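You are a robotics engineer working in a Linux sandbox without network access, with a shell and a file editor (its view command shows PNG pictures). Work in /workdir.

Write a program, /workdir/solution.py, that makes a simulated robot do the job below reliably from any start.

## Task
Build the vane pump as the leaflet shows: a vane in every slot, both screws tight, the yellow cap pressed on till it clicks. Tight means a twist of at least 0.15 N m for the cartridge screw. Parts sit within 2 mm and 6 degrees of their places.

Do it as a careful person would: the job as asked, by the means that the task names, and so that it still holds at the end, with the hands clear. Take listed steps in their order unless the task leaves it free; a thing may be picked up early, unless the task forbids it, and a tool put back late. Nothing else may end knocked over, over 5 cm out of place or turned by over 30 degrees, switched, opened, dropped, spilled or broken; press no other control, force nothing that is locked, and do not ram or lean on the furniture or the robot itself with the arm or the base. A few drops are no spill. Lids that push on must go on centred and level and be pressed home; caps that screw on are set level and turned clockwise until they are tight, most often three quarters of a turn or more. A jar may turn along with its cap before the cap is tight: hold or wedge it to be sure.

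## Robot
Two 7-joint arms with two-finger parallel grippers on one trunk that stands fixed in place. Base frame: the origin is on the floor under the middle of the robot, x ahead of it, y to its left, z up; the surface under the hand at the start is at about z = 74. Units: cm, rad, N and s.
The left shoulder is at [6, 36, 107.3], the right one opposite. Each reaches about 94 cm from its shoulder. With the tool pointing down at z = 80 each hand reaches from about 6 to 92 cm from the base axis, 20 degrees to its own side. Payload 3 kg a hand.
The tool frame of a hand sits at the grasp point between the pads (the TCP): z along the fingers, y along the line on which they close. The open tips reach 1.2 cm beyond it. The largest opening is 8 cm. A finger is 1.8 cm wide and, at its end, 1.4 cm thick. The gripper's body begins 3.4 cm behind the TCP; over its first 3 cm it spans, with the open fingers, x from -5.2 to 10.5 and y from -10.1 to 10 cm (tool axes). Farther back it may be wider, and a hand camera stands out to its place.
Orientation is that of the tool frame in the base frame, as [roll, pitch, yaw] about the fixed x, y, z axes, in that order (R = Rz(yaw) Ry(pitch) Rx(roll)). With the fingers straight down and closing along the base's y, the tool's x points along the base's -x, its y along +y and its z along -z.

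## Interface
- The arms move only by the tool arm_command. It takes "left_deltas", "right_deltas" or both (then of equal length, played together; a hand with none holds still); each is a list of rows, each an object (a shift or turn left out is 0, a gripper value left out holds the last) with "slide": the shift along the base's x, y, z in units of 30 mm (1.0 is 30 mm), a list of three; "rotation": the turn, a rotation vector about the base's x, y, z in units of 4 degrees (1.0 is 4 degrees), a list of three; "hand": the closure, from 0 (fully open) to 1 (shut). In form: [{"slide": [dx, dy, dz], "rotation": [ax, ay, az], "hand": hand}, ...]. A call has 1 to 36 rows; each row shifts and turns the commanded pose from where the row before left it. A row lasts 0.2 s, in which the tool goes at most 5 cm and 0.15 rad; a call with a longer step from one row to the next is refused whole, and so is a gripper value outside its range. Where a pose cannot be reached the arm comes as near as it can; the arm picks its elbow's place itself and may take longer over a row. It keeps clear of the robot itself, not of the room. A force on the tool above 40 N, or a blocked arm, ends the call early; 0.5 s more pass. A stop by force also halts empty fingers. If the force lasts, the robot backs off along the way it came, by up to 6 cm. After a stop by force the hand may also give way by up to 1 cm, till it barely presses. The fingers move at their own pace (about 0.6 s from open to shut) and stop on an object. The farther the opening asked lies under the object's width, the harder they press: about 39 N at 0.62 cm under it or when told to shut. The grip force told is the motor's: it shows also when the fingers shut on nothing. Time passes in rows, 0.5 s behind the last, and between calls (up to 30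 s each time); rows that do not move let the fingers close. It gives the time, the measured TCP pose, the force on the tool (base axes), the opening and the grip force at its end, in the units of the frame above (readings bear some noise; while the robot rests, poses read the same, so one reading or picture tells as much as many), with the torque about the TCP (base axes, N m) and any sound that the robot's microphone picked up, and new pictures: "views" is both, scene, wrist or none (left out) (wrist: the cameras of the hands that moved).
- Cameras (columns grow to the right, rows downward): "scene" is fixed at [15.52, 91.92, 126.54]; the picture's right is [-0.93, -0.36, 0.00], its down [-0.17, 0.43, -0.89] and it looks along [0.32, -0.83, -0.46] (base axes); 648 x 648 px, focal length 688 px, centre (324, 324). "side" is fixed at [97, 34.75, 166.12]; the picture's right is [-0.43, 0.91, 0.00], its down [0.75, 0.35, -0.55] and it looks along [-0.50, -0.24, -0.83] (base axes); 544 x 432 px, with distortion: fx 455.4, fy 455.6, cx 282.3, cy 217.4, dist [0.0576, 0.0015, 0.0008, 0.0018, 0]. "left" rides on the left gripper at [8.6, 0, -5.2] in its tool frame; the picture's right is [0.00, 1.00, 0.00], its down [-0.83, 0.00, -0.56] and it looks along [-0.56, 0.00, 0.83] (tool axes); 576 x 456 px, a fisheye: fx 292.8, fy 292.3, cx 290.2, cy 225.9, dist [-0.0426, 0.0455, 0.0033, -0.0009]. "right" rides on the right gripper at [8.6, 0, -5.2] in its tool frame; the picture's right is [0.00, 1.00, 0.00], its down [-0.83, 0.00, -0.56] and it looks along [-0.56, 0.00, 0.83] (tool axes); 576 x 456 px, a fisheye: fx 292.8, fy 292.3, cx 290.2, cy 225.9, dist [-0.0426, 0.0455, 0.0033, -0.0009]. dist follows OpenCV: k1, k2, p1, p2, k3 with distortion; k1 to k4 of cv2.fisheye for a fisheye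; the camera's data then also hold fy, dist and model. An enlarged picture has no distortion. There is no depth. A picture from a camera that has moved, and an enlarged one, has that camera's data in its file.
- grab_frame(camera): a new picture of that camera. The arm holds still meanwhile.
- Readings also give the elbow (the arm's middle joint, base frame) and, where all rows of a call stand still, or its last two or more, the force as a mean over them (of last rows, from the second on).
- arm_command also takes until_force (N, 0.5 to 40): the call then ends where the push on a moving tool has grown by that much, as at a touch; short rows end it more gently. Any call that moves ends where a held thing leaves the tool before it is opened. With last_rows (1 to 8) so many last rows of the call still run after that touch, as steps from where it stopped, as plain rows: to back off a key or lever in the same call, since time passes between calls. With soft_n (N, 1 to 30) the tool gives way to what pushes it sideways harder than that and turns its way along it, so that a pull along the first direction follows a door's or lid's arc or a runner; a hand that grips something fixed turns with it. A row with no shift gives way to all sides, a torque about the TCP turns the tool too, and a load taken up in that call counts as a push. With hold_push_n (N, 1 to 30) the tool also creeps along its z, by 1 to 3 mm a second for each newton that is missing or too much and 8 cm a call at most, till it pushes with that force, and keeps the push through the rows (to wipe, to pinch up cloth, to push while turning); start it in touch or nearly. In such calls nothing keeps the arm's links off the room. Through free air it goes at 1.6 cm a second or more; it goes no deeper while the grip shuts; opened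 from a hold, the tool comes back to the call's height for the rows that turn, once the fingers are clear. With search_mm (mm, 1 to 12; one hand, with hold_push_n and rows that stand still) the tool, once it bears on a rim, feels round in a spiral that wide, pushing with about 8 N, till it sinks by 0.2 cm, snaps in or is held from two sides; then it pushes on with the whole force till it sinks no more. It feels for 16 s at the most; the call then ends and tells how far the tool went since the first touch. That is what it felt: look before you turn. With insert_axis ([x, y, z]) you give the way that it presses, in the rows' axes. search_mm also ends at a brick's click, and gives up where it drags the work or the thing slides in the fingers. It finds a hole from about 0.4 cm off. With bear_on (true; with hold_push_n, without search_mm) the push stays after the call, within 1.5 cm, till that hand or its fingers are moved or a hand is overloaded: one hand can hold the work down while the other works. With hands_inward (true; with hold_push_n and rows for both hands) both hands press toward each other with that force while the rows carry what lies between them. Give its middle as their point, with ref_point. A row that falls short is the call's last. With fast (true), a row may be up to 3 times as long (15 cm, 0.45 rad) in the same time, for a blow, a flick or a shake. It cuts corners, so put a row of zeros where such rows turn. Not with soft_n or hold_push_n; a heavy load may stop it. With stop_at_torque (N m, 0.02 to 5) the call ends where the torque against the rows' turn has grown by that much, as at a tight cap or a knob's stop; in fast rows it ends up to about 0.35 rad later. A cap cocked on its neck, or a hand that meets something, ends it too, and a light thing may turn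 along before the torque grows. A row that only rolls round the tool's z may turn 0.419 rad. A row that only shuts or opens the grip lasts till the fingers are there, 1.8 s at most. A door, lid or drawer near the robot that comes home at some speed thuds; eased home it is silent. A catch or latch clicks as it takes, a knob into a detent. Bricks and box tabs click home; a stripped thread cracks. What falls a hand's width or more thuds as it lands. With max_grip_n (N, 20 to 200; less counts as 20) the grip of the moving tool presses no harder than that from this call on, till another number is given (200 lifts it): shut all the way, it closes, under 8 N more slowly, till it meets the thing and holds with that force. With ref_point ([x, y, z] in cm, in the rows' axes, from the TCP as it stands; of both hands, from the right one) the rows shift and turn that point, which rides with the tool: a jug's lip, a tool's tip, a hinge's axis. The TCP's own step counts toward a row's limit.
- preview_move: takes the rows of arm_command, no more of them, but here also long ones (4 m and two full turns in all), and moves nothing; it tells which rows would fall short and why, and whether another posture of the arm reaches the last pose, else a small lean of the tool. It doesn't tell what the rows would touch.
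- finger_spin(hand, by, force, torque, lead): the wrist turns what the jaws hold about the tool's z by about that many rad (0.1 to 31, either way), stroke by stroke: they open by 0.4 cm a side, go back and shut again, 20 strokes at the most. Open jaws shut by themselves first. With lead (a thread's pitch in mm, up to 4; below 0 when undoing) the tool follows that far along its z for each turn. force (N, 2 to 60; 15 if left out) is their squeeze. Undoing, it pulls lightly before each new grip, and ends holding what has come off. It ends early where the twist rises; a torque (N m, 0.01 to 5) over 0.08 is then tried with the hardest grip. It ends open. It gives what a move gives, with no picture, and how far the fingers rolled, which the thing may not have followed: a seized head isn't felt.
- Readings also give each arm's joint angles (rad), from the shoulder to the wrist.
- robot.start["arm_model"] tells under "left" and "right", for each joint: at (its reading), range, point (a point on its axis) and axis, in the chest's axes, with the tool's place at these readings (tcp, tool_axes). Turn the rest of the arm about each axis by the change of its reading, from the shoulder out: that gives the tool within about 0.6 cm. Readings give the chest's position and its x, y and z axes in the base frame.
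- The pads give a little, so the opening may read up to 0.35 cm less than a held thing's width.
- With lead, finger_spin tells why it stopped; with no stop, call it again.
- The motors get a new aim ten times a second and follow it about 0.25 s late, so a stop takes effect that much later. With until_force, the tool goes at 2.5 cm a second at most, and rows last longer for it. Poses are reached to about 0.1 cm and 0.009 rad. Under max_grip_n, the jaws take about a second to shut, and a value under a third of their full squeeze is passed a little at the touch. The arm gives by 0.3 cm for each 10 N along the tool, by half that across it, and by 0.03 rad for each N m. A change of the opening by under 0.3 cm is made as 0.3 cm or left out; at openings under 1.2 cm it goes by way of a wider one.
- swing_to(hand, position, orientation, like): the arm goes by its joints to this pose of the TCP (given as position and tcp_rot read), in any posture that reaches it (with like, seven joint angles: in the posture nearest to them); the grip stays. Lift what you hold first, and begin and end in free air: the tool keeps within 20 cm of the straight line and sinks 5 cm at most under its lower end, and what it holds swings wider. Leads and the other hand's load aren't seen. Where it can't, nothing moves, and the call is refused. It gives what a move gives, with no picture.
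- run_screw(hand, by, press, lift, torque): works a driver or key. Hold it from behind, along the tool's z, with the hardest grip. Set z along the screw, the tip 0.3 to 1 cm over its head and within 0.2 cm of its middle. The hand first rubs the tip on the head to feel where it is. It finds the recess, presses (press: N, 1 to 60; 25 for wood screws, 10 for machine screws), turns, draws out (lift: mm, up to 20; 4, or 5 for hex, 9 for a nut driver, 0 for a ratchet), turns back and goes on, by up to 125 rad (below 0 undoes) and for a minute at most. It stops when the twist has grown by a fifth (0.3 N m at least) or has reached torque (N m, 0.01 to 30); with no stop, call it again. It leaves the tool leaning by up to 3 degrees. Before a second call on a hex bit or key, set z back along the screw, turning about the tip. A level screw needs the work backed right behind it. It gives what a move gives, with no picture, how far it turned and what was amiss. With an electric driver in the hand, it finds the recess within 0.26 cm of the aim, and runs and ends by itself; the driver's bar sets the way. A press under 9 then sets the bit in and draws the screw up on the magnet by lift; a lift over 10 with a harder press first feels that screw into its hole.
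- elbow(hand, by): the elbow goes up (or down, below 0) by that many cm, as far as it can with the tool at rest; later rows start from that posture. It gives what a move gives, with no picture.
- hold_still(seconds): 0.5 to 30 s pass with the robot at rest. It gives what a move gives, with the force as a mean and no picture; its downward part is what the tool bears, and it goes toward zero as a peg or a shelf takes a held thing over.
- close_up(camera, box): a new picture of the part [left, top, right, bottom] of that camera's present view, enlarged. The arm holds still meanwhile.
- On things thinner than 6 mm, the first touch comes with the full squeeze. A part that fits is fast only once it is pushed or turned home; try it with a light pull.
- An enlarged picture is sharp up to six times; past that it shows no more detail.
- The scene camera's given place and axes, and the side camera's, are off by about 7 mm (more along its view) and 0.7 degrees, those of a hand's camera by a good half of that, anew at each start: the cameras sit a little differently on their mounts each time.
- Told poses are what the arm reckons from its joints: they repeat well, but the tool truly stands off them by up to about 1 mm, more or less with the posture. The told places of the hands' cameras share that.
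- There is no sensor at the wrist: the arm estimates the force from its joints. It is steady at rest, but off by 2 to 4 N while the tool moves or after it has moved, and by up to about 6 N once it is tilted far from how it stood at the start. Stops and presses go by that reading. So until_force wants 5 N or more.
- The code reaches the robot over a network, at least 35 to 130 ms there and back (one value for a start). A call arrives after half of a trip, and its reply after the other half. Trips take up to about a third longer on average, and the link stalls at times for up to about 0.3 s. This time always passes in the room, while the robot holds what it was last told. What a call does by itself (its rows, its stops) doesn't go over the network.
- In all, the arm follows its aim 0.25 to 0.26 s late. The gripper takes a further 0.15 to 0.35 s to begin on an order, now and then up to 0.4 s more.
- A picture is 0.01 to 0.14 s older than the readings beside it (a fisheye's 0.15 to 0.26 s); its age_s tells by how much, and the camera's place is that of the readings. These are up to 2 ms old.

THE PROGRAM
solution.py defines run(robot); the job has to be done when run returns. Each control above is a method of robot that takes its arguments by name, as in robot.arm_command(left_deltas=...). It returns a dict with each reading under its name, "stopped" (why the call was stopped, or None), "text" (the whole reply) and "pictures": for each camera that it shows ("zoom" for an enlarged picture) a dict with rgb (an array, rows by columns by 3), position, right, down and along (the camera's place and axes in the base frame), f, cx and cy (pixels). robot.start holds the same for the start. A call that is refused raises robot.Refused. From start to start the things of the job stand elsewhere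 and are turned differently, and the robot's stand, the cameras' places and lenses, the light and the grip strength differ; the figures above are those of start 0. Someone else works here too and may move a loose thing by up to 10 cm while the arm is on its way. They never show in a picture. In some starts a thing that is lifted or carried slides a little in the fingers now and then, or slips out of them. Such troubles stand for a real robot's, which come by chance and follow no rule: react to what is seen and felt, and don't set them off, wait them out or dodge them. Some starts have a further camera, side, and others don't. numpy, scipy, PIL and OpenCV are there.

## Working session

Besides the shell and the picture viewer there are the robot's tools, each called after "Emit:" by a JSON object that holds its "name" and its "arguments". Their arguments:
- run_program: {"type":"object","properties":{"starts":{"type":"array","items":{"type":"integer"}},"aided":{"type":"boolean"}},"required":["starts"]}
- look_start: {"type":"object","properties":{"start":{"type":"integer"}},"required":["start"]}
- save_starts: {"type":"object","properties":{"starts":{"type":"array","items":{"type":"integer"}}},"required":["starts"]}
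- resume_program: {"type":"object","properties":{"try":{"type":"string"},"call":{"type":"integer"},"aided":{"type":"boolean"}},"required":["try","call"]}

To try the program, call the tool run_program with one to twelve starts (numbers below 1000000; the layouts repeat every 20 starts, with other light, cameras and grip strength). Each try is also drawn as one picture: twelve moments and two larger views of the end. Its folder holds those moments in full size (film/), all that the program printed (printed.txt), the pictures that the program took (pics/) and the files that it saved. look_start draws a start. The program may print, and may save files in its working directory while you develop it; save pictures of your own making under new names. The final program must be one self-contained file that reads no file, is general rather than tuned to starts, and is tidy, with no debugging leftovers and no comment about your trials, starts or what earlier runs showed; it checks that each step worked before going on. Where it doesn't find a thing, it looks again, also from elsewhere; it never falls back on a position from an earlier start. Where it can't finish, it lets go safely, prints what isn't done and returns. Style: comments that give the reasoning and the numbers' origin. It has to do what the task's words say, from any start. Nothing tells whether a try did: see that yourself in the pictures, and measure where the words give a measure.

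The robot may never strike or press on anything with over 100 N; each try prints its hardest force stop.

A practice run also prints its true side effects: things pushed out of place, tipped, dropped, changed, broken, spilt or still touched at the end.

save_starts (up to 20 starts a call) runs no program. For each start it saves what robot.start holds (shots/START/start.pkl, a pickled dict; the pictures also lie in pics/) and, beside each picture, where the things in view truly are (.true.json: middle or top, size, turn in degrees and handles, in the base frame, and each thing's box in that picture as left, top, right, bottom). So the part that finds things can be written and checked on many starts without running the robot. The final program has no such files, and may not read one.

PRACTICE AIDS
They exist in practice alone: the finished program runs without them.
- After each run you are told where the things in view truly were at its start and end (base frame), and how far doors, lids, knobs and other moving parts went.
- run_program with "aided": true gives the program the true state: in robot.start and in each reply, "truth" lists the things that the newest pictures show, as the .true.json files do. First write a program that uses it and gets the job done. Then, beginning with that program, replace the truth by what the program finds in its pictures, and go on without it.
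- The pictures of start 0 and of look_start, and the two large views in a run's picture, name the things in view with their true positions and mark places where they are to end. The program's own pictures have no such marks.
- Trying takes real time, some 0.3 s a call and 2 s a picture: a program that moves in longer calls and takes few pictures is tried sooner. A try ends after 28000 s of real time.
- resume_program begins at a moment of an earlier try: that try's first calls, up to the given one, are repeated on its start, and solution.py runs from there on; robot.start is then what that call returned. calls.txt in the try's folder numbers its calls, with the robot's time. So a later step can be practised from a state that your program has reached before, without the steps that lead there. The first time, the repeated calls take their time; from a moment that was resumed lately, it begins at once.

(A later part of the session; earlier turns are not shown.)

```bash
cd /workdir && cat src/70_bench.py src/75_hunt.py
```

```text
# ---------------------------------------------------------------- the bench and the two arms over it

HIGH = TABLE + 39                 # over everything on the bench, the leaflet too
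VANE_PLACES = [(x, 0, 0.5) for x in 4.2 * np.arange(-2, 3)]          # feet, in a rack's frame
PIN_PLACES = [(x, 0, 0.6) for x in 4.4 * np.arange(-1.5, 2)]
PIN_RACK_TOP, HOLDER_TOP = 2.35, 3.6
STOCK = {"body": 1, "rack": 3, "key": 1, "plate": 1, "ring": 1, "rotor": 1, "cap": 1, "bush": 1, "screw": 2}
GOOD = 0.45                       # a true fit agrees by 0.55 to 1, a false one of a large part by under 0.3

# What a hand holds: `held` is the part's pose in the tool's frame.
Load = namedtuple("Load", "arm part held width")


class Bench:
    """What stands where, and moves that keep clear of it."""

    def __init__(self, robot):
        self.readings = dict(robot.start)
        self.arms = [Arm(robot, self.readings, side) for side in ("left", "right")]
        self.postures = [(arm.aim, arm.read("joint angles")) for arm in self.arms]
        self.pump, self.fitted = None, []         # the body's pose; (name, pose in its frame) of what is on it
        self.parts, self.load = [], None
        self.racks, self.leaflet, self.holder, self.bare = [], None, None, None

    # -------- obstacles

    def rack_posts(self):
        posts = []
        for index, rack in enumerate(self.racks):
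            half, radius, top = (8.6, 1.05, 1.7) if index else (7.0, 1.4, PIN_RACK_TOP)
            rows = [(x, radius, top) for x in np.linspace(-half, half, 25)]
            rows += [(side * (half + 1.4), 0.9, 0.7) for side in (-1, 1)]             # lugs with bolts
            posts += [(*rack.out([x, 0, 0])[:2], radius, TABLE + top) for x, radius, top in rows]
        return posts

    def flange_posts(self):
        rows = [(0, 4.9)] + [(side * x, radius) for side in (-1, 1) for x, radius in ((2.2, 3.9), (4.2, 2.8), (6.1, 1.8))]
        return [(*self.pump.out([x, 0, 0])[:2], radius, TABLE + 1.5) for x, radius in rows] if self.pump else []

    def other_posts(self, without=None):
        posts = [post for part in self.parts if part is not without for post in part.posts()]
        if self.pump:
            posts += [(*self.pump.p[:2], radius, TABLE + top) for radius, _, top in [(4.5, 0, FACE)] + SHAFT]
            posts += [post for name, seat in self.fitted for post in Part(name, self.pump * seat).posts()]
        if self.holder:
            posts.append((*self.holder.p[:2], 2.6, TABLE + HOLDER_TOP))
        if self.leaflet:
            board = block((1, LEAFLET_DEEP), (-LEAFLET_WIDE / 2 + 0.5, LEAFLET_WIDE / 2 - 0.5), (0, 0), (10, 22, 1))
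            posts += [(*self.leaflet.out(p)[:2], 1.4, TABLE + p[0] / LEAFLET_DEEP * LEAFLET_TALL + 0.5) for p in board]
        return posts

    def posts(self, without=None):
        """Everything on the bench as upright cylinders (x, y, radius, top)."""
        return np.array(self.rack_posts() + self.flange_posts() + self.other_posts(without)).reshape(-1, 4)

    # -------- moving

    def carried(self, arm):
        """Points on what this hand holds, in tool axes."""
        holds = self.load and self.load.arm is arm
        return self.load.held.out(self.load.part.outline()) if holds else np.zeros((0, 3))

    def park(self, arm):
        goal = Pose([32, 62 * arm.sign, HIGH - 2], tool_axes(0.7 * arm.sign))
        if np.linalg.norm(arm.aim.p - goal.p) > 2:
            arm.move(Pose(at_height(arm.aim.p, HIGH - 2), arm.aim.R))
            arm.move(goal)

    def unwind(self, arm):
        """Bring an arm whose elbow has got into a corner back to the posture that it began in."""
        pose, joints = self.postures[arm.sign < 0]
        arm.move(Pose(at_height(arm.aim.p, HIGH), arm.aim.R))
        arm.call("swing_to", hand=arm.side, position=at_height(pose.p, HIGH).tolist(),
                 orientation=Rotation.from_matrix(pose.R).as_euler("xyz").tolist(), like=list(joints))
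        arm.aim = arm.pose()

    def travel(self, arm, goal, opening=None):
        """Go to the goal on the lowest level on which the hand and its load clear everything by 2 cm."""
        self.park(self.arms[arm.sign > 0])
        posts = self.posts()
        points = np.vstack([*hand_points(max(arm.read("opening"), opening or 0)), self.carried(arm)])

        def clear(pose):
            return min(clearance(posts, pose.out(points)), pose.out(points)[:, 2].min() - TABLE) > 2

        for last in (False, True):
            for z in np.append(np.arange(min(arm.aim.p[2], goal.p[2]), HIGH, 2.5), HIGH):
                ends = [pose.raised(max(z - pose.p[2], 0)) for pose in (arm.aim, goal)]
                if all(map(clear, arm.track(*ends, 2.0))):
                    break
            if arm.move(*ends, goal, opening=opening):
                return
            if last or self.readings["stopped"]:
                raise Trouble(self.readings["stopped"] or f"the {arm.side} arm doesn't get where it is sent")
            self.unwind(arm)

    # -------- looking

    def survey(self, wider):
        """Wide pictures of the whole bench; the wider round also looks from other places."""
        places = [(48, 44, 0.3), (64, 44, 0.1), (64, 14, 0.1), (48, 14, 0.3)]
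        if wider:
            places += [(38, 26, 0.3), (56, 0, 0.2), (70, 28, 0.1), (60, 58, 0.1), (38, 56, 0.3)]
        views = []
        for arm in self.arms:
            self.park(self.arms[arm.sign > 0])
            arm.move(Pose(at_height(arm.aim.p, HIGH), arm.aim.R))
            for x, y, tilt in places:
                arm.move(Pose([x, y * arm.sign, HIGH], tool_axes(0, tilt)))
                views.append(arm.look_round())
        return views

    def take_stock(self, views):
        """Note what the survey shows. Returns whether that is everything."""
        found = sort_out([spot for view in views for spot in spots(view, SPOTS)], STOCK)
        self.bare, other = bench_map(views)
        self.leaflet = find_leaflet(self.bare, other)
        # The pins' rack is the short one: 16.4 cm against 19.
        self.racks = [spot.pose for spot in sorted(found, key=lambda spot: spot.length) if spot.kind == "rack"]
        self.parts = []
        for spot in found:
            if spot.kind == "body":
                self.pump = self.pump or spot.pose
            elif spot.kind == "key":
                self.holder = spot.pose.raised(RACKED["key"][1])
                self.parts.append(Part("key", self.holder, racked=True))
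            elif spot.kind in KINDS:
                part = Part(spot.kind, spot.pose)
                part.pose = spot.pose * part.rests()[0]
                self.parts.append(part)
        return len(found) == sum(STOCK.values())

    def look_down(self, arm, point, radius, height=17.0):
        """An enlarged picture from nearly straight above, from any side that the arm can take."""
        posts, azimuth = self.posts(), arm.azimuth(point)
        height += self.carried(arm)[:, 2].max(initial=0)
        for lift in (0, 6, 12):
            for tilt, back in ((0.3, 0), (0, 0), (0, 8), (0, 16)):
                for yaw in azimuth + np.array([0, 0.7, -0.7, 1.4, -1.4]):
                    R = tool_axes(yaw, tilt)
                    eye = point + (height + lift) * UP - (1 + back + 10 * (0.3 - tilt)) * heading(yaw)
                    pose = Pose(eye - R @ CAMERA.p, R)
                    if arm.reaches(pose) and room_for(posts, pose, 8) > 1:
                        self.travel(arm, pose)
                        return arm.look(point, radius)
        raise Trouble("there is no place to look from")

    def nearer_arm(self, point):
        return min(self.arms, key=lambda arm: apart(arm.shoulder, point))

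    def calibrate(self, arm):
        """Measure the camera's mount: a known part has to come out in one place, seen from all sides,
        from far and from near. The body serves best; an arm that is far from it takes plate or ring."""
        targets = [(BODY, self.pump, FACE, 0)]
        targets += [(part.shape, part.pose, THICK, 10) for part in self.parts if part.name in ("plate", "ring")]
        shape, pose, top, _ = min(targets, key=lambda t: max(apart(arm.shoulder, t[1].p), 60) + t[3])
        # Till the mount is known, the part may seem a centimetre higher or lower than it is.
        view = self.look_down(arm, pose.out(top * UP), 11)
        pose, merit = max((locate(view, shape, pose.raised(off), 6, rise=0.5) for off in (0, -0.5, 0.5, -1, 1)),
                          key=lambda fit: fit[1])
        views, poses, posts = [], [], self.posts()
        point, azimuth = at_height(pose.p, TABLE + top), arm.azimuth(pose.p)
        for yaw, height, aside in ((0, 16, (4, 6, 0)), (1.5, 8, (0, 0, 0)), (0, 5.5, (0, 0, 0)),
                                   (-1.5, 8, (0, 0, 0)), (-2.4, 15, (2, -6, 0)), (-3.0, 7, (0, 0, 0))):
            yaw = azimuth + yaw * arm.sign
            tools = [Pose(point + (height + lift) * UP + about_z(yaw) @ aside - shy * heading(azimuth), tool_axes(yaw))
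                     for shy in (0, 3, 6) for lift in (0, 3, 6)]
            tool = next((t for t in tools if arm.reaches(t) and room_for(posts, t, 8) > 0.5), None)
            if tool is not None and merit > 0.4:
                self.travel(arm, tool)
                view = arm.look(point, 6.5)
                guesses = [standing(at_height(point, pose.p[2] + off), pose.yaw) for off in (0, -0.4, 0.4)]
                seen, agrees = max((locate(view, shape, guess, 2.2, 0.05, rise=0.5) for guess in guesses),
                                   key=lambda fit: fit[1])
                if agrees > 0.4:
                    pose = seen
                    views.append(view)
                    poses.append(seen)
        if len(views) < 4:
            raise Trouble("the part to measure the camera on wasn't seen")
        pose, scatter = fit_mount(views, shape, poses)
        if scatter > 0.3:
            arm.mount[:] = 0
            raise Trouble("the part to measure the camera on has moved")
        if shape is BODY:
            self.pump = pose

    def find_racked(self):
        """A vane stands in every place of their two racks; of the pins' four holes two are empty.
        The blue rack tells an empty hole from a pin's top."""
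        self.parts += [Part("vane", rack * Pose(p), True, "exactly") for rack in self.racks[1:] for p in VANE_PLACES]
        rack = self.racks[0]
        view = self.look_down(self.nearer_arm(rack.p), rack.out(3 * UP), 9, 20)
        blue, found = colours(view)["blue"], []
        for place in PIN_PLACES:
            pose, merit = locate(view, PIN_IN_HOLE, rack * Pose(place), 0.9)
            found.append((merit - view.sample(blue, flat_grid(pose.out(PIN_LONG * UP), 0.2, 0.1)).mean(), pose))
        self.parts += [Part("pin", pose, True, "exactly") for _, pose in sorted(found, key=lambda fit: -fit[0])[:2]]

    def prepare(self):
        self.pump = None
        views = self.survey(wider=False)
        if not self.take_stock(views):
            views += self.survey(wider=True)
            self.take_stock(views)
        if self.pump is None or self.holder is None or len(self.racks) < 3:
            raise Trouble("the body, the key or a rack wasn't seen")
        for arm in self.arms[::-1]:
            if not arm.mount.any():
                self.calibrate(arm)
        self.take_stock(views)
        self.find_racked()


# ---------------------------------------------------------------- looking for a part that isn't where it was

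FINE = 0.125                      # cm per cell; a vane on its edge is three cells wide
WARM = ("plate", "bush", "cap", "key")


def loose_stuff(maps):
    """What is neither bench, rack nor pump body. Bare steel mirrors their colours in places."""
    return 1 - maps["bench"] - maps["blue"] - maps["red"]


def overlap(view, stuff, part):
    """How well the part's silhouette matches the loose stuff at and round it, 0 to 1."""
    inside = np.zeros(stuff.shape, np.uint8)
    for solid in part.kind.solids:
        cv2.fillConvexPoly(inside, cv2.convexHull(view.project(part.pose.out(corners(solid))).astype(np.int32)), 1)
    near = cv2.distanceTransform(1 - inside, cv2.DIST_L2, 3) < 0.4 * view.pixels_per_cm(part.pose.p)
    return float((stuff * inside).sum() / max((np.maximum(stuff, inside) * near).sum(), 1))


class Finder(Bench):

    def strays(self, view, part):
        """Poses (x along the longer side) of patches that are no known thing, and have about the
        part's size and colour."""
        maps, eye, level = colours(view), view.camera().p, TABLE + 0.5
        grid = flat_grid(at_height(eye, level), min(34, 1.2 * (eye[2] - TABLE)), FINE)
        patches = (view.sample(loose_stuff(maps), grid) > 0.5).astype(np.uint8)
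        for x, y, radius, top in self.other_posts(part):
            if top < eye[2] - 5:
                scale = (eye[2] - level) / (eye[2] - top)
                ends = [tuple(np.rint((np.array([y, x]) - eye[1::-1]) * s / FINE + len(grid) // 2).astype(int).tolist())
                        for s in (1, scale)]
                cv2.line(patches, *ends, 0, int(2 * (radius * scale + 0.35) / FINE))
        # Thin seams show where two colours meet. Patches cut by the picture's rim can't be judged.
        patches = cv2.morphologyEx(patches, cv2.MORPH_OPEN, np.ones((3, 3), np.uint8))
        unseen = ~in_sight(view, grid)
        unseen[[0, -1]] = unseen[:, [0, -1]] = True
        count, labels, stats, _ = cv2.connectedComponentsWithStats(patches | unseen)
        areas = [cv2.contourArea(cv2.convexHull(rest.out(part.outline())[:, :2].astype(np.float32)))
                 for rest in part.rests()]
        warmth, found = view.sample(maps["warm"] + maps["orange"], grid), []
        for label in range(1, count):
            if max(0.25 * min(areas), 0.6) < stats[label, cv2.CC_STAT_AREA] * FINE ** 2 < 3 * max(areas):
                patch = labels == label
                if not unseen[patch].any() and (warmth[patch].mean() > 0.3) == (part.name in WARM):
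                    axis = np.linalg.eigh(np.cov(grid[patch][:, :2].T))[1][:, 1]
                    found.append(standing(at_height(grid[patch].mean(axis=0), TABLE), np.arctan2(axis[1], axis[0])))
        return found

    def sockets(self, name):
        """Where parts of this name can stand in a rack. The key fits the pins' holes, too."""
        if name == "vane":
            return [rack * Pose(place) for rack in self.racks[1:] for place in VANE_PLACES]
        holes = [self.racks[0] * Pose(place) for place in PIN_PLACES]
        return {"pin": holes, "key": [self.holder] + holes}.get(name, [])

    def floors(self, part, point):
        """The heights of what the part could rest on there."""
        posts = self.posts(without=part)
        gaps = np.hypot(posts[:, 0] - point[0], posts[:, 1] - point[1]) - posts[:, 2]
        return [TABLE] + sorted(posts[(gaps < 0.3) & (posts[:, 2] > 0.85), 3])[-1:]

    def inspect(self, part, point):
        """A close look for the part near this point, in each way that it can rest. Returns the picture."""
        view = self.look_down(self.nearer_arm(point), point, part.size() + 2.5)
        guesses = [(Part(part.name, standing(at_height(point, floor), part.pose.yaw) * rest), 2.2)
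                   for floor in self.floors(part, point) for rest in part.rests()]
        guesses += [(Part(part.name, Pose(socket.p, part.pose.R if part.racked else socket.R), racked=True),
                     2.2 if part.name == "key" else 0.7)
                    for socket in self.sockets(part.name) if apart(socket.p, point) < 2.5]
        stuff, best = loose_stuff(colours(view)), 0
        for guess, span in guesses:
            guess.pose, merit = locate(view, guess.shape, guess.pose, span)
            covers = overlap(view, stuff, guess)
            note_guess(view, guess, merit, covers)
            taken = any(other is not part and other.name == part.name and apart(other.middle(), guess.middle()) < 0.9
                        for other in self.parts)
            if merit > GOOD and covers > 0.4 and merit + covers > best and not taken:
                best = merit + covers
                part.pose, part.racked, part.known = guess.pose, guess.racked, "exactly"
        return view

    def candidates(self, part, last, stage):
        """Where to look: where it was last, then at strays round that place, then at any on the bench."""
        if stage == 0:
            return [last]
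        if stage == 1:
            views = [self.look_down(self.nearer_arm(last), at_height(last, TABLE), 18, 26)]
        else:
            views = self.survey(wider=stage > 2)
        places = [pose.p + 0.5 * UP for view in views for pose in self.strays(view, part)]
        return sorted(places, key=lambda place: apart(place, last))

    def find(self, part):
        last, checked, patches = part.middle(), [], []
        for stage in range(4):
            for point in self.candidates(part, last, stage):
                if part.failures_at(point) > 5 or any(apart(point, other) < 1.5 for other in checked):
                    continue
                checked.append(point)
                view = self.inspect(part, point)
                patches += [pose for pose in self.strays(view, part) if apart(pose.p, point) < 2]
                if part.known and (part.upright or part.failures_at(point) < 3):
                    return
                if part.known or len(checked) > 4 * stage:
                    break
            if patches and stage > 0:
                # It shows, but fits no resting pose or can't be had in it: it leans on something.
                lying = [rest for rest in part.rests() if 1 < rest.lean < 2] + part.rests()
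                part.pose, part.racked, part.known = patches[0] * lying[0], False, "roughly"
            if part.known:
                return
        raise Trouble(f"the {part.name} is nowhere to be seen")

    def find_body(self, shape):
        """Find the pump anew by its red flange. Both ways round it looks alike; the nearer turn is taken."""
        view = self.look_down(self.nearer_arm(self.pump.p) if not self.load else self.load.arm, self.pump.p, 24, 28)
        top = np.median(shape.edges[0][:, 2]) * UP
        for place in [self.pump.p] + [spot.pose.p for spot in spots(view, ["body"])]:
            view = self.look_down(self.nearer_arm(place) if not self.load else self.load.arm, place + top, 9)
            pose, merit = locate(view, shape, standing(place, self.pump.yaw), 5)
            if merit > GOOD:
                self.pump = pose
                return
        raise Trouble("the pump is nowhere to be seen")


def note_guess(view, part, merit, covers):
    pass
```

```bash
cd /workdir && cat src/78_handle.py
```

```text
# ---------------------------------------------------------------- taking things and setting them down

TOUCH = 8                         # N; the arm's force reading is off by up to 4 N in a move

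Pick = namedtuple("Pick", "cost arm part grip held")
Plan = namedtuple("Plan", "cost pick goal")


def effort(arm, tool):
    """A cost for a pose of the hand: low in the middle of the arm's ranges, infinite beyond them."""
    if not (tool.lean > PI - 0.9 and arm.reaches(tool) and arm.reaches(tool.raised(9))):
        return np.inf
    azimuth, stretch = arm.azimuth(tool.p), arm.stretch(tool)
    return (0.3 * abs(arm.yaw(tool) - azimuth) + 0.15 * max(stretch - 58, 0, 26 - stretch)
            + 2 * max(-arm.sign * azimuth - 0.8, 0))


def tightness(posts, tool, opening, slack=0.0):
    room = room_for(posts, tool, opening)
    return np.inf if room < -slack else 4 * max(0.6 - room, 0)


def hover(tool):
    """From here the camera sees what the hand is to take, past the fingers."""
    return Pose(tool.p + 6.5 * UP - 4 * tool.R[:, 2] * [1, 1, 0], tool.R)


class Handler(Finder):

    # -------- choosing

    def picks(self, part, posts, slack=0.0):
        """The ways in which a hand can get at the part. With slack, they may seem that much too tight."""
        picks = []
        for grip in part.grips():
            efforts = [effort(arm, grip.tool) if arm.reaches(hover(grip.tool)) else np.inf for arm in self.arms]
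            opening = part.open_to(grip.width)
            if min(efforts) == np.inf or room_for(posts, hover(grip.tool), opening) < 0:
                continue
            tight = tightness(posts, grip.tool, opening, slack)
            for arm, cost in zip(self.arms, efforts):
                for side, tool in part.failed:
                    alike = apart(tool.p, grip.tool.p) < 0.5 and abs(tool.R[:, 1] @ grip.tool.R[:, 1]) > 0.9
                    cost += 0.5 * (side == arm.side) + 2.5 * alike
                if cost + tight < np.inf:
                    picks.append(Pick(cost + tight + grip.cost, arm, part, grip, grip.tool.inverse() * part.pose))
        return picks

    def plan(self, picks, goals, posts, free=0.0):
        """The easiest pick and goal such that the part gets to the goal, or to `free` above it; or None."""
        options = [Plan(pick.cost + effort(pick.arm, goal * pick.held.inverse()), pick, goal)
                   for pick in picks for goal in goals]
        best = None
        for cost, pick, goal in sorted(options, key=lambda option: option.cost):
            if cost >= (best.cost if best else np.inf):
                break
            cost += tightness(posts, (goal * pick.held.inverse()).raised(free), let_go_at(pick.grip.width))
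            if cost < (best.cost if best else np.inf):
                best = Plan(cost, pick, goal)
        return best

    def perches(self, part, R, posts):
        """Poses in which the part can be left in orientation R, turned any way: the best places first."""
        rest = part.resting(R)
        if part.name == "key" and rest.lean < 0.4:
            places = [socket.p for socket in self.sockets("key")]
            rest = Pose(R=R)
        else:
            # Open ground, well in from the bench's edges, near the pump, in reach of both arms.
            room = cv2.distanceTransform(self.bare.astype(np.uint8), cv2.DIST_L2, 3)[::12, ::12] * CELL
            places, room = MAP[::12, ::12][room > part.size() + 2], room[room > part.size() + 2]
            gaps = np.hypot(places[:, :1] - posts[:, 0], places[:, 1:2] - posts[:, 1]) - posts[:, 2]
            free = (gaps + 4 * (posts[:, 3] < TABLE + 3)).min(axis=1)       # the palm passes over low things
            merit = (np.minimum(np.minimum(free, room + 5), 12)
                     - 0.12 * np.linalg.norm(places - self.pump.p, axis=1) - 0.3 * np.maximum(42 - places[:, 0], 0)
                     - 0.3 * np.maximum(np.hypot(places[:, 0] - 6, abs(places[:, 1]) + 36) - 72, 0))
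            clear = gaps.min(axis=1) > part.size() + 1
            places = places[clear][np.argsort(-merit[clear])[:60]]
        return [[standing(place, yaw) * rest for yaw in np.arange(0, 2 * PI, PI / 4)] for place in places]

    def ways_up(self, part, posts):
        """(picks, orientation) for each way of turning a fallen part toward upright on the bench."""
        likes = [Part(part.name, pose, known="exactly", failed=part.failed) for pose in part.likenesses()]
        for rank in (0, 1):
            for like in likes:
                R = like.stood_up()[rank]
                goal = standing(TABLE * UP) * like.resting(R).raised(RACKED["key"][1] * (part.name == "key"))
                picks = [pick for pick in self.picks(like, posts)
                         if room_for(posts[:0], goal * pick.held.inverse(), 0) > 0
                         and (goal * pick.held.inverse()).lean > PI - 0.9]
                if picks:
                    yield picks, R

    def cost_from(self, part, goals, posts, free):
        """The cost of the next move of a part that has been left in this pose."""
        if part.ready:
            part.pose = standing(part.pose.p, part.pose.yaw) if part.upright else part.pose
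            plan = self.plan(self.picks(part, posts), goals[::len(goals) // 8 or 1], posts, free)
            return plan.cost if plan else np.inf
        return min((pick.cost for picks, _ in self.ways_up(part, posts) for pick in picks), default=np.inf)

    def plan_relay(self, part, goals, free):
        """A pick and a place to leave the part that bring it nearer to a goal: stood up if it has fallen
        over, else as it is, where it is easier to get at or where the other hand can take it."""
        posts = self.posts(without=part)
        ways = [] if part.ready or part.known == "roughly" else list(self.ways_up(part, posts))
        ways += [(self.picks(part, posts, slack), part.pose.R) for slack in (0, 0.5)]
        for picks, R in ways:
            found = []
            for poses in self.perches(part, R, posts) if picks else ():
                plans = sorted(filter(None, (self.plan(picks, [pose], posts) for pose in poses)), key=lambda plan: plan.cost)
                for plan in plans[:1 if part.upright and not part.shape.period else None]:
                    left = Part(part.name, plan.goal, known="exactly")
                    unsure = part.known == "roughly" or part.pose.lean > 2.6
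                    cost = 0 if unsure else self.cost_from(left, goals, posts, free)
                    found += [plan._replace(cost=plan.cost + cost)] * int(cost < np.inf)
                if len(found) > 5:
                    break
            if found:
                return min(found, key=lambda plan: plan.cost)
        raise Trouble(f"no hand gets at the {part.name}")

    # -------- taking

    def take(self, pick):
        """Grip the part and lift it."""
        arm, part, grip = pick.arm, pick.part, pick.grip
        rough, opening = part.known == "roughly", part.open_to(grip.width)
        part.known = None
        part.failed.append((arm.side, grip.tool))
        self.travel(arm, hover(grip.tool), opening)
        if not rough:
            pose, merit = locate(arm.look(part.middle(), part.size() + 1), part.shape, part.pose, 0.8, 0.1)
            if merit < GOOD:
                raise Trouble(f"the {part.name} isn't where it was seen")
            part.pose = pose
        tool = part.pose * pick.held.inverse()
        arm.move(tool.raised(3.5))
        # What is thin and lies flat is reached only with the tips right down, so they feel for the floor.
        feel = rough or tool.out(hand_points(opening)[0])[:, 2].min() < part.bottom() + 0.12
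        above = tool.raised(0.5 * feel)
        if arm.move(above, step=0.5, until_force=TOUCH):
            arm.settle(above, 0.06)
            if feel and not arm.move(tool.raised(-0.7), step=0.15, until_force=TOUCH - 2):
                part.pose = part.pose.raised(arm.pose().p[2] + 0.06 - tool.p[2])
        elif not rough:
            raise Trouble(f"the fingers met something at the {part.name}")
        if feel:
            arm.move(arm.aim.raised(0.07))
        held = arm.pose().inverse() * part.pose
        held.p[1] = pick.held.p[1]                # shutting pushes it to the middle
        width = arm.set_jaws(0)
        fits = 0.15 < width < opening - 0.3 if rough else abs(width - grip.width) < 0.25
        if fits and not rough and part.size() > 2:
            # Had someone moved a large part meanwhile, the jaws could read the same on it.
            view = arm.look(part.middle(), part.size() + 1)
            fits = height_of(view, part.shape, arm.pose() * held, np.arange(-0.2, 0.25, 0.1))[1] > 0.33
        if not fits:
            arm.set_jaws(opening)
            raise Trouble(f"the jaws didn't close on the {part.name} as they should")
        self.parts.remove(part)
        self.load = Load(arm, part, held, width)
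        if not arm.move(arm.aim.raised(4), step=1.0, until_force=25):
            if arm.read("opening") > 0.1:         # fast to the bench, whatever it is
                self.let_go()
            raise Trouble(f"the {part.name} didn't come up")
        part.failed.clear()
        part.racked = False

    def check_hold(self):
        """Look at the part in the fingers. If it has slid down in them, allow for that."""
        arm, part, held, _ = self.load
        if arm.read("opening") < 0.1:
            raise Trouble(f"the {part.name} has slipped out")
        part.pose = arm.pose() * held
        view = arm.look(part.middle(), part.size() + 1.2)
        rise, merit = height_of(view, part.shape, part.pose, np.arange(-0.9, 0.25, 0.05))
        if merit < GOOD:
            raise Trouble(f"the {part.name} has shifted in the fingers")
        if rise < -0.17:
            self.load = self.load._replace(held=arm.pose().inverse() * part.pose.raised(rise))

    def fetch(self, part, goals, free=0.0):
        """Take the part so that it can go to one of the goals, and return that goal."""
        for _ in range(6):
            if not part.known:
                self.find(part)
            posts = self.posts(without=part)
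            plan = part.ready and self.plan(self.picks(part, posts), goals, posts, free)
            _, pick, goal = plan or self.plan_relay(part, goals, free)
            part.pose = pick.part.pose
            self.take(pick._replace(part=part))
            if plan:
                return goal
            self.set_down(goal)
        raise Trouble(f"the {part.name} can't be brought into a good grip")

    # -------- setting down

    def let_go(self):
        """Open the jaws and draw the hand back. The part has to be looked at before it is taken again."""
        arm, part, held, width = self.load
        part.pose, part.known = arm.pose() * held, None
        arm.set_jaws(let_go_at(width))
        self.parts.append(part)
        self.load = None
        back = Pose(arm.aim.p - 3 * arm.aim.R[:, 2], arm.aim.R)
        arm.move(back, back.raised(3), step=1.5)

    def lower(self, tool, entry, lift):
        """Lower the load into something that fits it closely from `entry` over the tool's pose on,
        and down to `lift` over it. Returns whether it went in."""
        arm = self.load.arm
        if not arm.move(tool.raised(entry + 0.4), step=0.5, until_force=TOUCH):
            return False
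        arm.settle(tool.raised(entry + 0.4))
        arm.move(tool.raised(lift - 0.15 * (lift == 0)), step=0.25, until_force=TOUCH)
        if arm.read("opening") > 0.1 and arm.pose().p[2] > tool.p[2] + lift + 0.25:
            arm.play([{}] * 3, hold_push_n=10, search_mm=4, insert_axis=[0, 0, -1])
            arm.aim = arm.pose()
        return arm.read("opening") > 0.1 and arm.pose().p[2] < tool.p[2] + lift + 0.25

    def set_down(self, goal):
        arm, part, held, _ = self.load
        tool = goal * held.inverse()
        part.racked = part.name == "key" and goal.lean < 0.4
        if part.racked:
            entry = (HOLDER_TOP if apart(goal.p, self.holder.p) < 1 else PIN_RACK_TOP) - RACKED["key"][1]
            self.travel(arm, tool.raised(entry + 2))
            if not self.lower(tool, entry, 0) and arm.pose().p[2] > tool.p[2] + entry - 1.0:
                raise Trouble("the key doesn't go into the hole")
        else:
            self.travel(arm, tool.raised(4))
            # A narrow part topples from the least drop, so it is lowered till it touches.
            if arm.move(tool.raised(0.4), step=0.5, until_force=TOUCH):
                arm.move(tool.raised(-1.5), step=0.15, until_force=TOUCH - 2)
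            if goal.lean > 0.4:                   # the tips may be on the bench, where they can't open
                arm.move(arm.aim.raised(0.1))
        self.let_go()

    def plan_with_load(self, goals):
        arm, part, held, width = self.load
        plan = self.plan([Pick(0, arm, part, Grip(None, width, 0), held)], goals, self.posts(), 0.1)
        return plan and plan.goal

    def free_hands(self):
        """After a mishap: note a part that has slipped out, or put down one that is still held."""
        if self.load and self.load.arm.read("opening") < 0.1:
            arm, part, held, _ = self.load
            part.pose, part.racked, part.known = standing(at_height((arm.pose() * held).p, TABLE)) * part.rests()[0], False, None
            self.parts.append(part)
            self.load = None
        for arm in self.arms:
            if arm.aim.p[2] < TABLE + 12:
                arm.move(arm.aim.raised(6), step=1.5)
        if self.load:
            arm, part, held, _ = self.load
            rests = [Pose()] * (part.name == "key") + part.rests()
            for rest in rests:
                for poses in self.perches(part, rest.R, self.posts()):
                    goal = self.plan_with_load(poses)
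                    if goal:
                        return self.set_down(goal)
            raise Trouble(f"there is no place to put the {part.name}")
```

```bash
cd /workdir && cat src/80_job.py src/90_run.py
```

```text
# ---------------------------------------------------------------- the job

# before, after: how the pump looks before and after the part is put in
# top:   what then shows of the part
# entry: how high over its seat the part first meets something that fits it closely
# free:  the highest that it may be let go, to drop the rest of the way in its guide
Step = namedtuple("Step", "before after top entry free")
STEPS = {
    "pin": Step(BODY, BODY, PIN_IN_HOLE, 1.1, 0.0),
    "ring": Step(BODY, PUMP_WITH_RING, RING, 2.7, 0.0),
    "rotor": Step(PUMP_WITH_RING, PUMP_WITH_ROTOR, ROTOR, 2.2, 1.6),
    "vane": Step(PUMP_WITH_ROTOR, PUMP_WITH_ROTOR, None, THICK, 1.5),
    "plate": Step(PUMP_WITH_RING, PUMP_WITH_PLATE, PLATE, 0.5, 0.0),
    "bush": Step(PUMP_WITH_PLATE, PUMP_WITH_PLATE, BUSH_TOP, 1.75, 1.0),
    "screw": Step(PUMP_CLOSED, PUMP_CLOSED, SCREW_HEAD, 3.0, 1.2),
    "cap": Step(PUMP_CLOSED, PUMP_CLOSED, CAP, 1.0, 0.0),
}
VANE_RADIUS = 2.1                 # of a vane's middle; at 2.04 it lies against the root of its slot
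TRIES = 10                        # for each step


class Job(Handler):

    def __init__(self, robot):
        super().__init__(robot)
        # One screw's pull can ease the other, so each is gone over a second time.
        self.to_tighten = list(SCREW_ANGLES) * 2

    def part(self, name):
        """Of this name, one that has gone astray, else the one nearest to the pump."""
        if not any(part.name == name for part in self.parts):
            self.parts.append(Part(name, standing(at_height(self.pump.p, TABLE))))
        return min((part for part in self.parts if part.name == name),
                   key=lambda part: (part.racked, apart(part.pose.p, self.pump.p)))

    # -------- looking at the pump

    def see_pump(self, arm, shape):
        """Measure the pump from where the hand is. Returns the picture and the pump's pose in it."""
        top = np.median(shape.edges[0][:, 2]) * UP
        view = arm.look(self.pump.out(top), 4.2 if shape is PUMP_WITH_ROTOR else 5.6)
        pose, merit = locate(view, shape, self.pump, 1.0, 0.1, 0.15)
        if merit < GOOD:
            return view, None
        self.pump = standing(at_height(pose.out(top), TABLE), pose.yaw)
        return view, pose

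    def aim_at_pump(self, arm, shape):
        if self.see_pump(arm, shape)[1] is None:
            self.find_body(shape)
            raise Trouble("the pump wasn't where it had been")

    def is_seated(self, arm, name, seat):
        """Whether the part shows in its seat, from one side or, failing that, from another."""
        step = STEPS[name]
        for yaw in (arm.yaw(arm.aim), arm.azimuth(self.pump.p) - 0.8 * arm.sign, arm.azimuth(self.pump.p) + 0.8):
            tool = Pose(at_height(self.pump.p - 1.5 * heading(yaw), TABLE + 13.5), tool_axes(yaw))
            if not arm.reaches(tool) or room_for(self.posts(), tool, 8) < 0:
                continue
            self.travel(arm, tool)
            view, pump = self.see_pump(arm, step.after)
            if pump is None or abs(pump.p[2] - TABLE) > 0.3 or pump.lean > 0.05:
                continue
            if name == "vane":
                # A vane's top is brighter than the rotor, an empty slot darker.
                top = Shape([placed(line((-0.4, 0, THICK), (0.45, 0, THICK), 12), seat)], SHAFT).seen(view, pump)[:, :3]
                lands = [polar(radius, angle, FACE + THICK) for angle in range(18, 360, 36) for radius in (2.0, 2.3)]
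                vane, rotor = (np.median(view.sample(view.tone, pump.out(points)[None])) if len(points) else 0
                               for points in (top, lands))
                if vane > rotor:
                    return True
            else:
                # A loose screw leans and stands as high as its thread has met the hole's.
                play = 0.2 if name == "screw" else 0
                pose = refine(view, step.top, pump * seat, [play / 2, play / 2, play, 0, 0, 0]) if play else pump * seat
                rise, merit = height_of(view, step.top, pose, np.arange(-0.3, 0.65, 0.05))
                if merit > 0.5 and rise < 0.18:
                    return True
        return False

    # -------- putting parts in

    def insert(self, seat):
        """Lower the load into its seat (given in the pump's frame) and let it go."""
        arm, part, _, width = self.load
        step = STEPS[part.name]
        for _ in range(3):
            tool = self.pump * seat * self.load.held.inverse()
            over = Pose(tool.p, tool_axes(arm.yaw(tool))).raised(TABLE + 10.5 - (self.pump * seat).p[2])
            # Held back from the pump, a wide part doesn't hide it.
            back = Pose(over.p - over.R[:, 0] * (5 if part.size() > 2 else 1), over.R)
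            self.travel(arm, back if arm.reaches(back) and room_for(self.posts(), back, width) > 0 else over)
            self.aim_at_pump(arm, step.before)
            self.check_hold()
            tool, posts = self.pump * seat * self.load.held.inverse(), self.posts()
            lift = next((lift for lift in np.arange(0, step.free + 0.41, 0.1)
                         if room_for(posts, tool.raised(lift), let_go_at(width)) > 0), step.free)
            self.travel(arm, Pose(at_height(tool.p, over.p[2]), tool.R))
            if self.lower(tool, step.entry, lift):
                if part.name == "vane":           # back against the root of the slot
                    arm.move(Pose(arm.aim.p - 0.08 * self.pump.R @ (seat.p * [1, 1, 0]) / VANE_RADIUS, arm.aim.R))
                return self.let_go()
            if arm.read("opening") < 0.1:
                break
            arm.move(arm.aim.raised(4), step=1.0)
        raise Trouble(f"the {part.name} didn't go in")

    def press(self, arm, point, force):
        """Push down on a point with the shut finger tips."""
        tool = Pose(point + TIP * UP, tool_axes(arm.yaw(arm.aim)))
        self.travel(arm, tool.raised(4), opening=0)
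        arm.set_jaws(0)
        arm.move(tool.raised(-1.5), step=0.25, until_force=force)
        arm.move(tool.raised(4), step=1.5)

    def fit(self, name, seat):
        part = self.part(name)
        arm = self.nearer_arm(self.pump.p)
        # After a mishap at the pump it may have dropped into its seat.
        there = not part.known and apart(part.middle(), self.pump.out(seat.p)) < 1.5
        if not (there and self.is_seated(arm, name, seat)) or name == "cap":
            turns = (0, PI) if part.kind.shape.period else ROUND_ABOUT
            goal = self.fetch(part, [self.pump * seat * standing((0, 0, 0), yaw) for yaw in turns], STEPS[name].free)
            arm = self.load.arm
            arm.heard = ""
            self.insert(self.pump.inverse() * goal)
            part.pose = self.pump * seat
            for force in (30, 38) if name == "cap" else ():
                if "snap" not in arm.heard or force == 30:
                    self.press(arm, part.pose.out(CAP_TALL * UP), force)
            if not self.is_seated(arm, name, seat):
                raise Trouble(f"the {name} doesn't show in its seat")
        self.parts.remove(part)
        self.fitted.append((name, seat))

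    # -------- the screws

    def drive(self, degrees):
        """Turn one screw with the key till it is down on the plate and tight."""
        arm = self.load.arm
        for _ in range(10):
            head = polar(BOLT_CIRCLE, degrees, DECK + HEAD)
            R = tool_axes(arm.azimuth(self.pump.out(head)) + 0.5)
            self.travel(arm, Pose(self.pump.out(head) - R @ self.load.held.p, R).raised(3))
            self.aim_at_pump(arm, PUMP_CLOSED)
            self.check_hold()
            tool = Pose(self.pump.out(head) - R @ self.load.held.p, R)
            # The tip lands on the head or in its socket, which is 0.5 cm deep, whatever the screw's height.
            arm.move(tool.raised(1.5), step=1.0)
            arm.settle(tool.raised(1.5), 0.06)
            if arm.move(tool.raised(-1.1), step=0.25, until_force=TOUCH - 2):
                raise Trouble("the key finds no screw")
            arm.move(Pose(at_height(tool.p, arm.aim.p[2] + 0.85), R))
            reply = arm.call("run_screw", hand=arm.side, by=60, press=10, lift=5, torque=0.4)
            arm.aim = arm.pose()
            tight, down = "twist" in (reply["stopped"] or ""), arm.aim.p[2] < tool.p[2] - 0.2
            if not arm.move(arm.aim.raised(2), step=1.0) or arm.read("opening") < 0.1:
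                raise Trouble("the key didn't come out of the screw")
            if tight and down:
                return
        raise Trouble("the screw doesn't get tight")

    def tighten(self):
        key = self.part("key")
        if self.to_tighten:
            if not key.known:
                self.find(key)
            if key.racked and apart(key.pose.p, self.holder.p) < 2.5 and len(self.to_tighten) == 4:
                self.holder = key.pose
            over = self.pump.out((DECK + HEAD) * UP)
            self.fetch(key, [standing(over, yaw) for yaw in ROUND_ABOUT])
        while self.to_tighten:
            self.drive(self.to_tighten[0])
            self.to_tighten.pop(0)
        # The key goes back into its holder, turned as it was.
        home = [self.holder * standing((0, 0, 0), yaw) for yaw in (0, 0.2, -0.2)]
        for _ in range(4):
            if self.load and self.plan_with_load(home):
                self.check_hold()
                self.set_down(self.plan_with_load(home))
            self.free_hands()
            self.find(key)
            if key.racked and apart(key.pose.p, self.holder.p) < 1.2:
                return
            self.fetch(key, home)
        raise Trouble("the key isn't back in its holder")

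    # -------- all of it

    def steps(self):
        """The leaflet's steps, in its order: (what, method, arguments)."""
        seats = [("pin", standing(polar(BOLT_CIRCLE, a, FACE - 1.1))) for a in PIN_ANGLES]
        seats += [(name, standing(FACE * UP)) for name in ("ring", "rotor")]
        seats += [("vane", standing(polar(VANE_RADIUS, a, FACE), np.radians(a))) for a in range(0, 360, 36)]
        seats += [("plate", standing((FACE + THICK) * UP)), ("bush", standing((FACE + 2 * THICK - 1.75) * UP))]
        seats += [("screw", standing(polar(BOLT_CIRCLE, a, FACE - 0.2))) for a in SCREW_ANGLES]
        steps = [("finding the parts", self.prepare, ())] + [(seat[0], self.fit, seat) for seat in seats]
        return steps + [("tightening", self.tighten, ()), ("cap", self.fit, ("cap", standing(7.5 * UP)))]

    def persist(self, method, arguments):
        """Do a step, and after each mishap clear the hands and begin it again. Returns whether it got done."""
        for _ in range(TRIES):
            try:
                self.free_hands()
                method(*arguments)
                return True
            except Trouble as trouble:
                print(f"once more: {trouble}")
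        return False

    def finish(self):
        self.persist(lambda: None, ())
        for arm in self.arms:
            self.park(arm)


def run(robot):
    job = Job(robot)
    steps = job.steps()
    while steps and job.persist(*steps[0][1:]):
        steps.pop(0)
    job.finish()
    print("not done: " + ", ".join(step[0] for step in steps) if steps else "the pump is built")
```

Emit:
{"name": "run_program", "arguments": {"starts": [22,23,24,25]}}

```text
start 22: the program ran to its end; ended at 662 s after 417 calls; force stops 0; side effects: none; picture: runs/028_start22/film.png
truly, at the start (base frame, cm): vane pump body middle [56.2, 1.7, 77.9], turned 35.0 degrees; locating pin middle [37.0, -18.4, 76.5], turned -90.0 degrees; locating pin middle [37.0, -22.8, 76.5], turned -90.0 degrees; cam ring middle [33.1, -0.5, 75.1], turned -3.0 degrees; slotted rotor middle [51.9, 39.9, 75.1], turned 18.0 degrees; vane middle [38.0, 17.6, 75.6], turned -90.0 degrees; vane middle [38.0, 21.8, 75.6], turned -90.0 degrees; vane middle [38.0, 26.0, 75.6], turned -90.0 degrees; vane middle [38.0, 30.2, 75.6], turned -90.0 degrees; vane middle [38.0, 34.4, 75.6], turned -90.0 degrees; vane middle [47.0, 17.6, 75.6], turned -90.0 degrees; vane middle [47.0, 21.8, 75.6], turned -90.0 degrees; vane middle [47.0, 26.0, 75.6], turned -90.0 degrees; vane middle [47.0, 30.2, 75.6], turned -90.0 degrees; vane middle [47.0, 34.4, 75.6], turned -90.0 degrees; pressure plate middle [47.2, -18.1, 75.1], turned 122.0 degrees
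truly, at the end (base frame, cm): vane pump body middle [56.3, 1.7, 77.9], turned 35.0 degrees; locating pin middle [56.9, -1.8, 78.4], turned -21.0 degrees; locating pin middle [55.5, 5.2, 78.5], turned -44.0 degrees; cam ring middle [56.2, 1.7, 78.7], turned 35.0 degrees; slotted rotor middle [56.3, 1.7, 78.7], turned 36.0 degrees; vane middle [38.0, 17.6, 75.6], turned -90.0 degrees; vane middle [38.0, 21.8, 75.6], turned -90.0 degrees; vane middle [38.0, 26.0, 75.6], turned -90.0 degrees; vane middle [38.0, 30.2, 75.6], turned -90.0 degrees; vane middle [38.0, 34.4, 75.6], turned -90.0 degrees; vane middle [54.6, 0.5, 78.7], turned -144.0 degrees; vane middle [55.6, -0.3, 78.7], turned -108.0 degrees; vane middle [47.0, 26.0, 75.6], turned -90.0 degrees; vane middle [47.0, 30.2, 75.6], turned -90.0 degrees; vane middle [47.0, 34.4, 75.6], turned -90.0 degrees; pressure plate middle [47.2, -18.1, 75.1], turned 122.0 degrees

start 23: the program ran to its end; ended at 600 s after 390 calls; force stops 0; side effects: none; picture: runs/028_start23/film.png
truly, at the start (base frame, cm): vane pump body middle [38.1, 1.6, 77.9], turned -20.0 degrees; locating pin middle [32.0, -18.4, 76.5], turned -90.0 degrees; locating pin middle [32.0, -22.8, 76.5], turned -90.0 degrees; cam ring middle [58.5, -33.7, 75.1], turned -153.0 degrees; slotted rotor middle [54.0, 15.0, 75.1], turned -4.0 degrees; vane middle [33.0, 17.6, 75.6], turned -90.0 degrees; vane middle [33.0, 21.8, 75.6], turned -90.0 degrees; vane middle [33.0, 26.0, 75.6], turned -90.0 degrees; vane middle [33.0, 30.2, 75.6], turned -90.0 degrees; vane middle [33.0, 34.4, 75.6], turned -90.0 degrees; vane middle [42.0, 17.6, 75.6], turned -90.0 degrees; vane middle [42.0, 21.8, 75.6], turned -90.0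 degrees; vane middle [42.0, 26.0, 75.6], turned -90.0 degrees; vane middle [42.0, 30.2, 75.6], turned -90.0 degrees; vane middle [42.0, 34.4, 75.6], turned -90.0 degrees; pressure plate middle [56.1, -15.7, 75.1], turned -110.0 degrees
truly, at the end (base frame, cm): vane pump body middle [37.8, 1.6, 77.9], turned -20.0 degrees; locating pin middle [35.3, -1.1, 78.5], turned -99.0 degrees; locating pin middle [40.2, 4.1, 78.5], turned -76.0 degrees; cam ring middle [37.7, 1.5, 78.7], turned 160.0 degrees; slotted rotor middle [37.8, 1.6, 78.7], turned -20.0 degrees; vane middle [35.8, 2.2, 78.7], turned 161.0 degrees; vane middle [33.0, 21.8, 75.6], turned -90.0 degrees; vane middle [33.0, 26.0, 75.6], turned -90.0 degrees; vane middle [33.0, 30.2, 75.6], turned -90.0 degrees; vane middle [33.0, 34.4, 75.6], turned -90.0 degrees; vane middle [35.8, 1.0, 78.7], turned 17.0 degrees; vane middle [42.0, 21.8, 75.6], turned -90.0 degrees; vane middle [42.0, 26.0, 75.6], turned -90.0 degrees; vane middle [42.0, 30.2, 75.6], turned -90.0 degrees; vane middle [42.0, 34.4, 75.6], turned -90.0 degrees; pressure plate middle [56.1, -15.7, 75.1], turned -110.0 degrees

start 24: the program ran to its end; ended at 603 s after 358 calls; force stops 0; side effects: none; picture: runs/028_start24/film.png
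truly, at the start (base frame, cm): vane pump body middle [44.3, 6.8, 77.9], turned 73.0 degrees; locating pin middle [32.0, -8.4, 76.5], turned -90.0 degrees; locating pin middle [32.0, -12.8, 76.5], turned -90.0 degrees; cam ring middle [25.6, 4.2, 75.1], turned -110.0 degrees; slotted rotor middle [30.2, 22.3, 75.1], turned -87.0 degrees; vane middle [33.0, 27.6, 75.6], turned -90.0 degrees; vane middle [33.0, 31.8, 75.6], turned -90.0 degrees; vane middle [33.0, 36.0, 75.6], turned -90.0 degrees; vane middle [33.0, 40.2, 75.6], turned -90.0 degrees; vane middle [33.0, 44.4, 75.6], turned -90.0 degrees; vane middle [42.0, 27.6, 75.6], turned -90.0 degrees; vane middle [42.0, 31.8, 75.6], turned -90.0 degrees; vane middle [42.0, 36.0, 75.6], turned -90.0 degrees; vane middle [42.0, 40.2, 75.6], turned -90.0 degrees; vane middle [42.0, 44.4, 75.6], turned -90.0 degrees; pressure plate middle [53.9, -16.0, 75.1], turned 119.0 degrees
truly, at the end (base frame, cm): vane pump body middle [44.3, 6.8, 77.9], turned 73.0 degrees; locating pin middle [41.6, 9.2, 78.4], turned -97.0 degrees; locating pin middle [54.2, -4.9, 74.4], turned -107.0 degrees; cam ring middle [30.5, 10.1, 75.1], turned -119.0 degrees; slotted rotor middle [30.2, 22.3, 75.1], turned -87.0 degrees; vane middle [33.0, 27.6, 75.6], turned -90.0 degrees; vane middle [33.0, 31.8, 75.6], turned -90.0 degrees; vane middle [33.0, 36.0, 75.6], turned -90.0 degrees; vane middle [33.0, 40.2, 75.6], turned -90.0 degrees; vane middle [33.0, 44.4, 75.6], turned -90.0 degrees; vane middle [42.0, 27.6, 75.6], turned -90.0 degrees; vane middle [42.0, 31.8, 75.6], turned -90.0 degrees; vane middle [42.0, 36.0, 75.6], turned -90.0 degrees; vane middle [42.0, 40.2, 75.6], turned -90.0 degrees; vane middle [42.0, 44.4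, 75.6], turned -90.0 degrees; pressure plate middle [53.9, -16.0, 75.1], turned 119.0 degrees
GAVE UP 2 pin

start 25: the program ran to its end; ended at 1518 s after 1218 calls; force stops 0; side effects: none; picture: runs/028_start25/film.png
truly, at the start (base frame, cm): vane pump body middle [60.2, 1.1, 77.9], turned 99.0 degrees; locating pin middle [57.0, -18.4, 76.5], turned -90.0 degrees; locating pin middle [57.0, -22.8, 76.5], turned -90.0 degrees; cam ring middle [73.2, 5.0, 75.1], turned 86.0 degrees; slotted rotor middle [49.3, 19.7, 75.1], turned -116.0 degrees; vane middle [58.0, 17.6, 75.6], turned -90.0 degrees; vane middle [58.0, 21.8, 75.6], turned -90.0 degrees; vane middle [58.0, 26.0, 75.6], turned -90.0 degrees; vane middle [58.0, 30.2, 75.6], turned -90.0 degrees; vane middle [58.0, 34.4, 75.6], turned -90.0 degrees; vane middle [67.0, 17.6, 75.6], turned -90.0 degrees; vane middle [67.0, 21.8, 75.6], turned -90.0 degrees; vane middle [67.0, 26.0, 75.6], turned -90.0 degrees; vane middle [67.0, 30.2, 75.6], turned -90.0 degrees; vane middle [67.0, 34.4, 75.6], turned -90.0 degrees; pressure plate middle [76.0, -22.3, 75.1], turned -84.0 degrees
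truly, at the end (base frame, cm): vane pump body middle [60.2, 1.1, 77.9], turned 99.0 degrees; locating pin middle [56.8, 2.0, 78.5], turned -71.0 degrees; locating pin middle [63.7, 0.2, 78.4], turned -75.0 degrees; cam ring middle [60.2, 1.1, 78.7], turned -81.0 degrees; slotted rotor middle [49.3, 19.7, 75.1], turned -116.0 degrees; vane middle [58.0, 17.6, 75.6], turned -90.0 degrees; vane middle [58.0, 21.8, 75.6], turned -90.0 degrees; vane middle [58.0, 26.0, 75.6], turned -90.0 degrees; vane middle [58.0, 30.2, 75.6], turned -90.0 degrees; vane middle [58.0, 34.4, 75.6], turned -90.0 degrees; vane middle [67.0, 17.6, 75.6], turned -90.0 degrees; vane middle [67.0, 21.8, 75.6], turned -90.0 degrees; vane middle [67.0, 26.0, 75.6], turned -90.0 degrees; vane middle [67.0, 30.2, 75.6], turned -90.0 degrees; vane middle [67.0, 34.4, 75.6], turned -90.0 degrees; pressure plate middle [76.0, -22.3, 75.1], turned -84.0 degrees
GAVE UP 4 rotor
```

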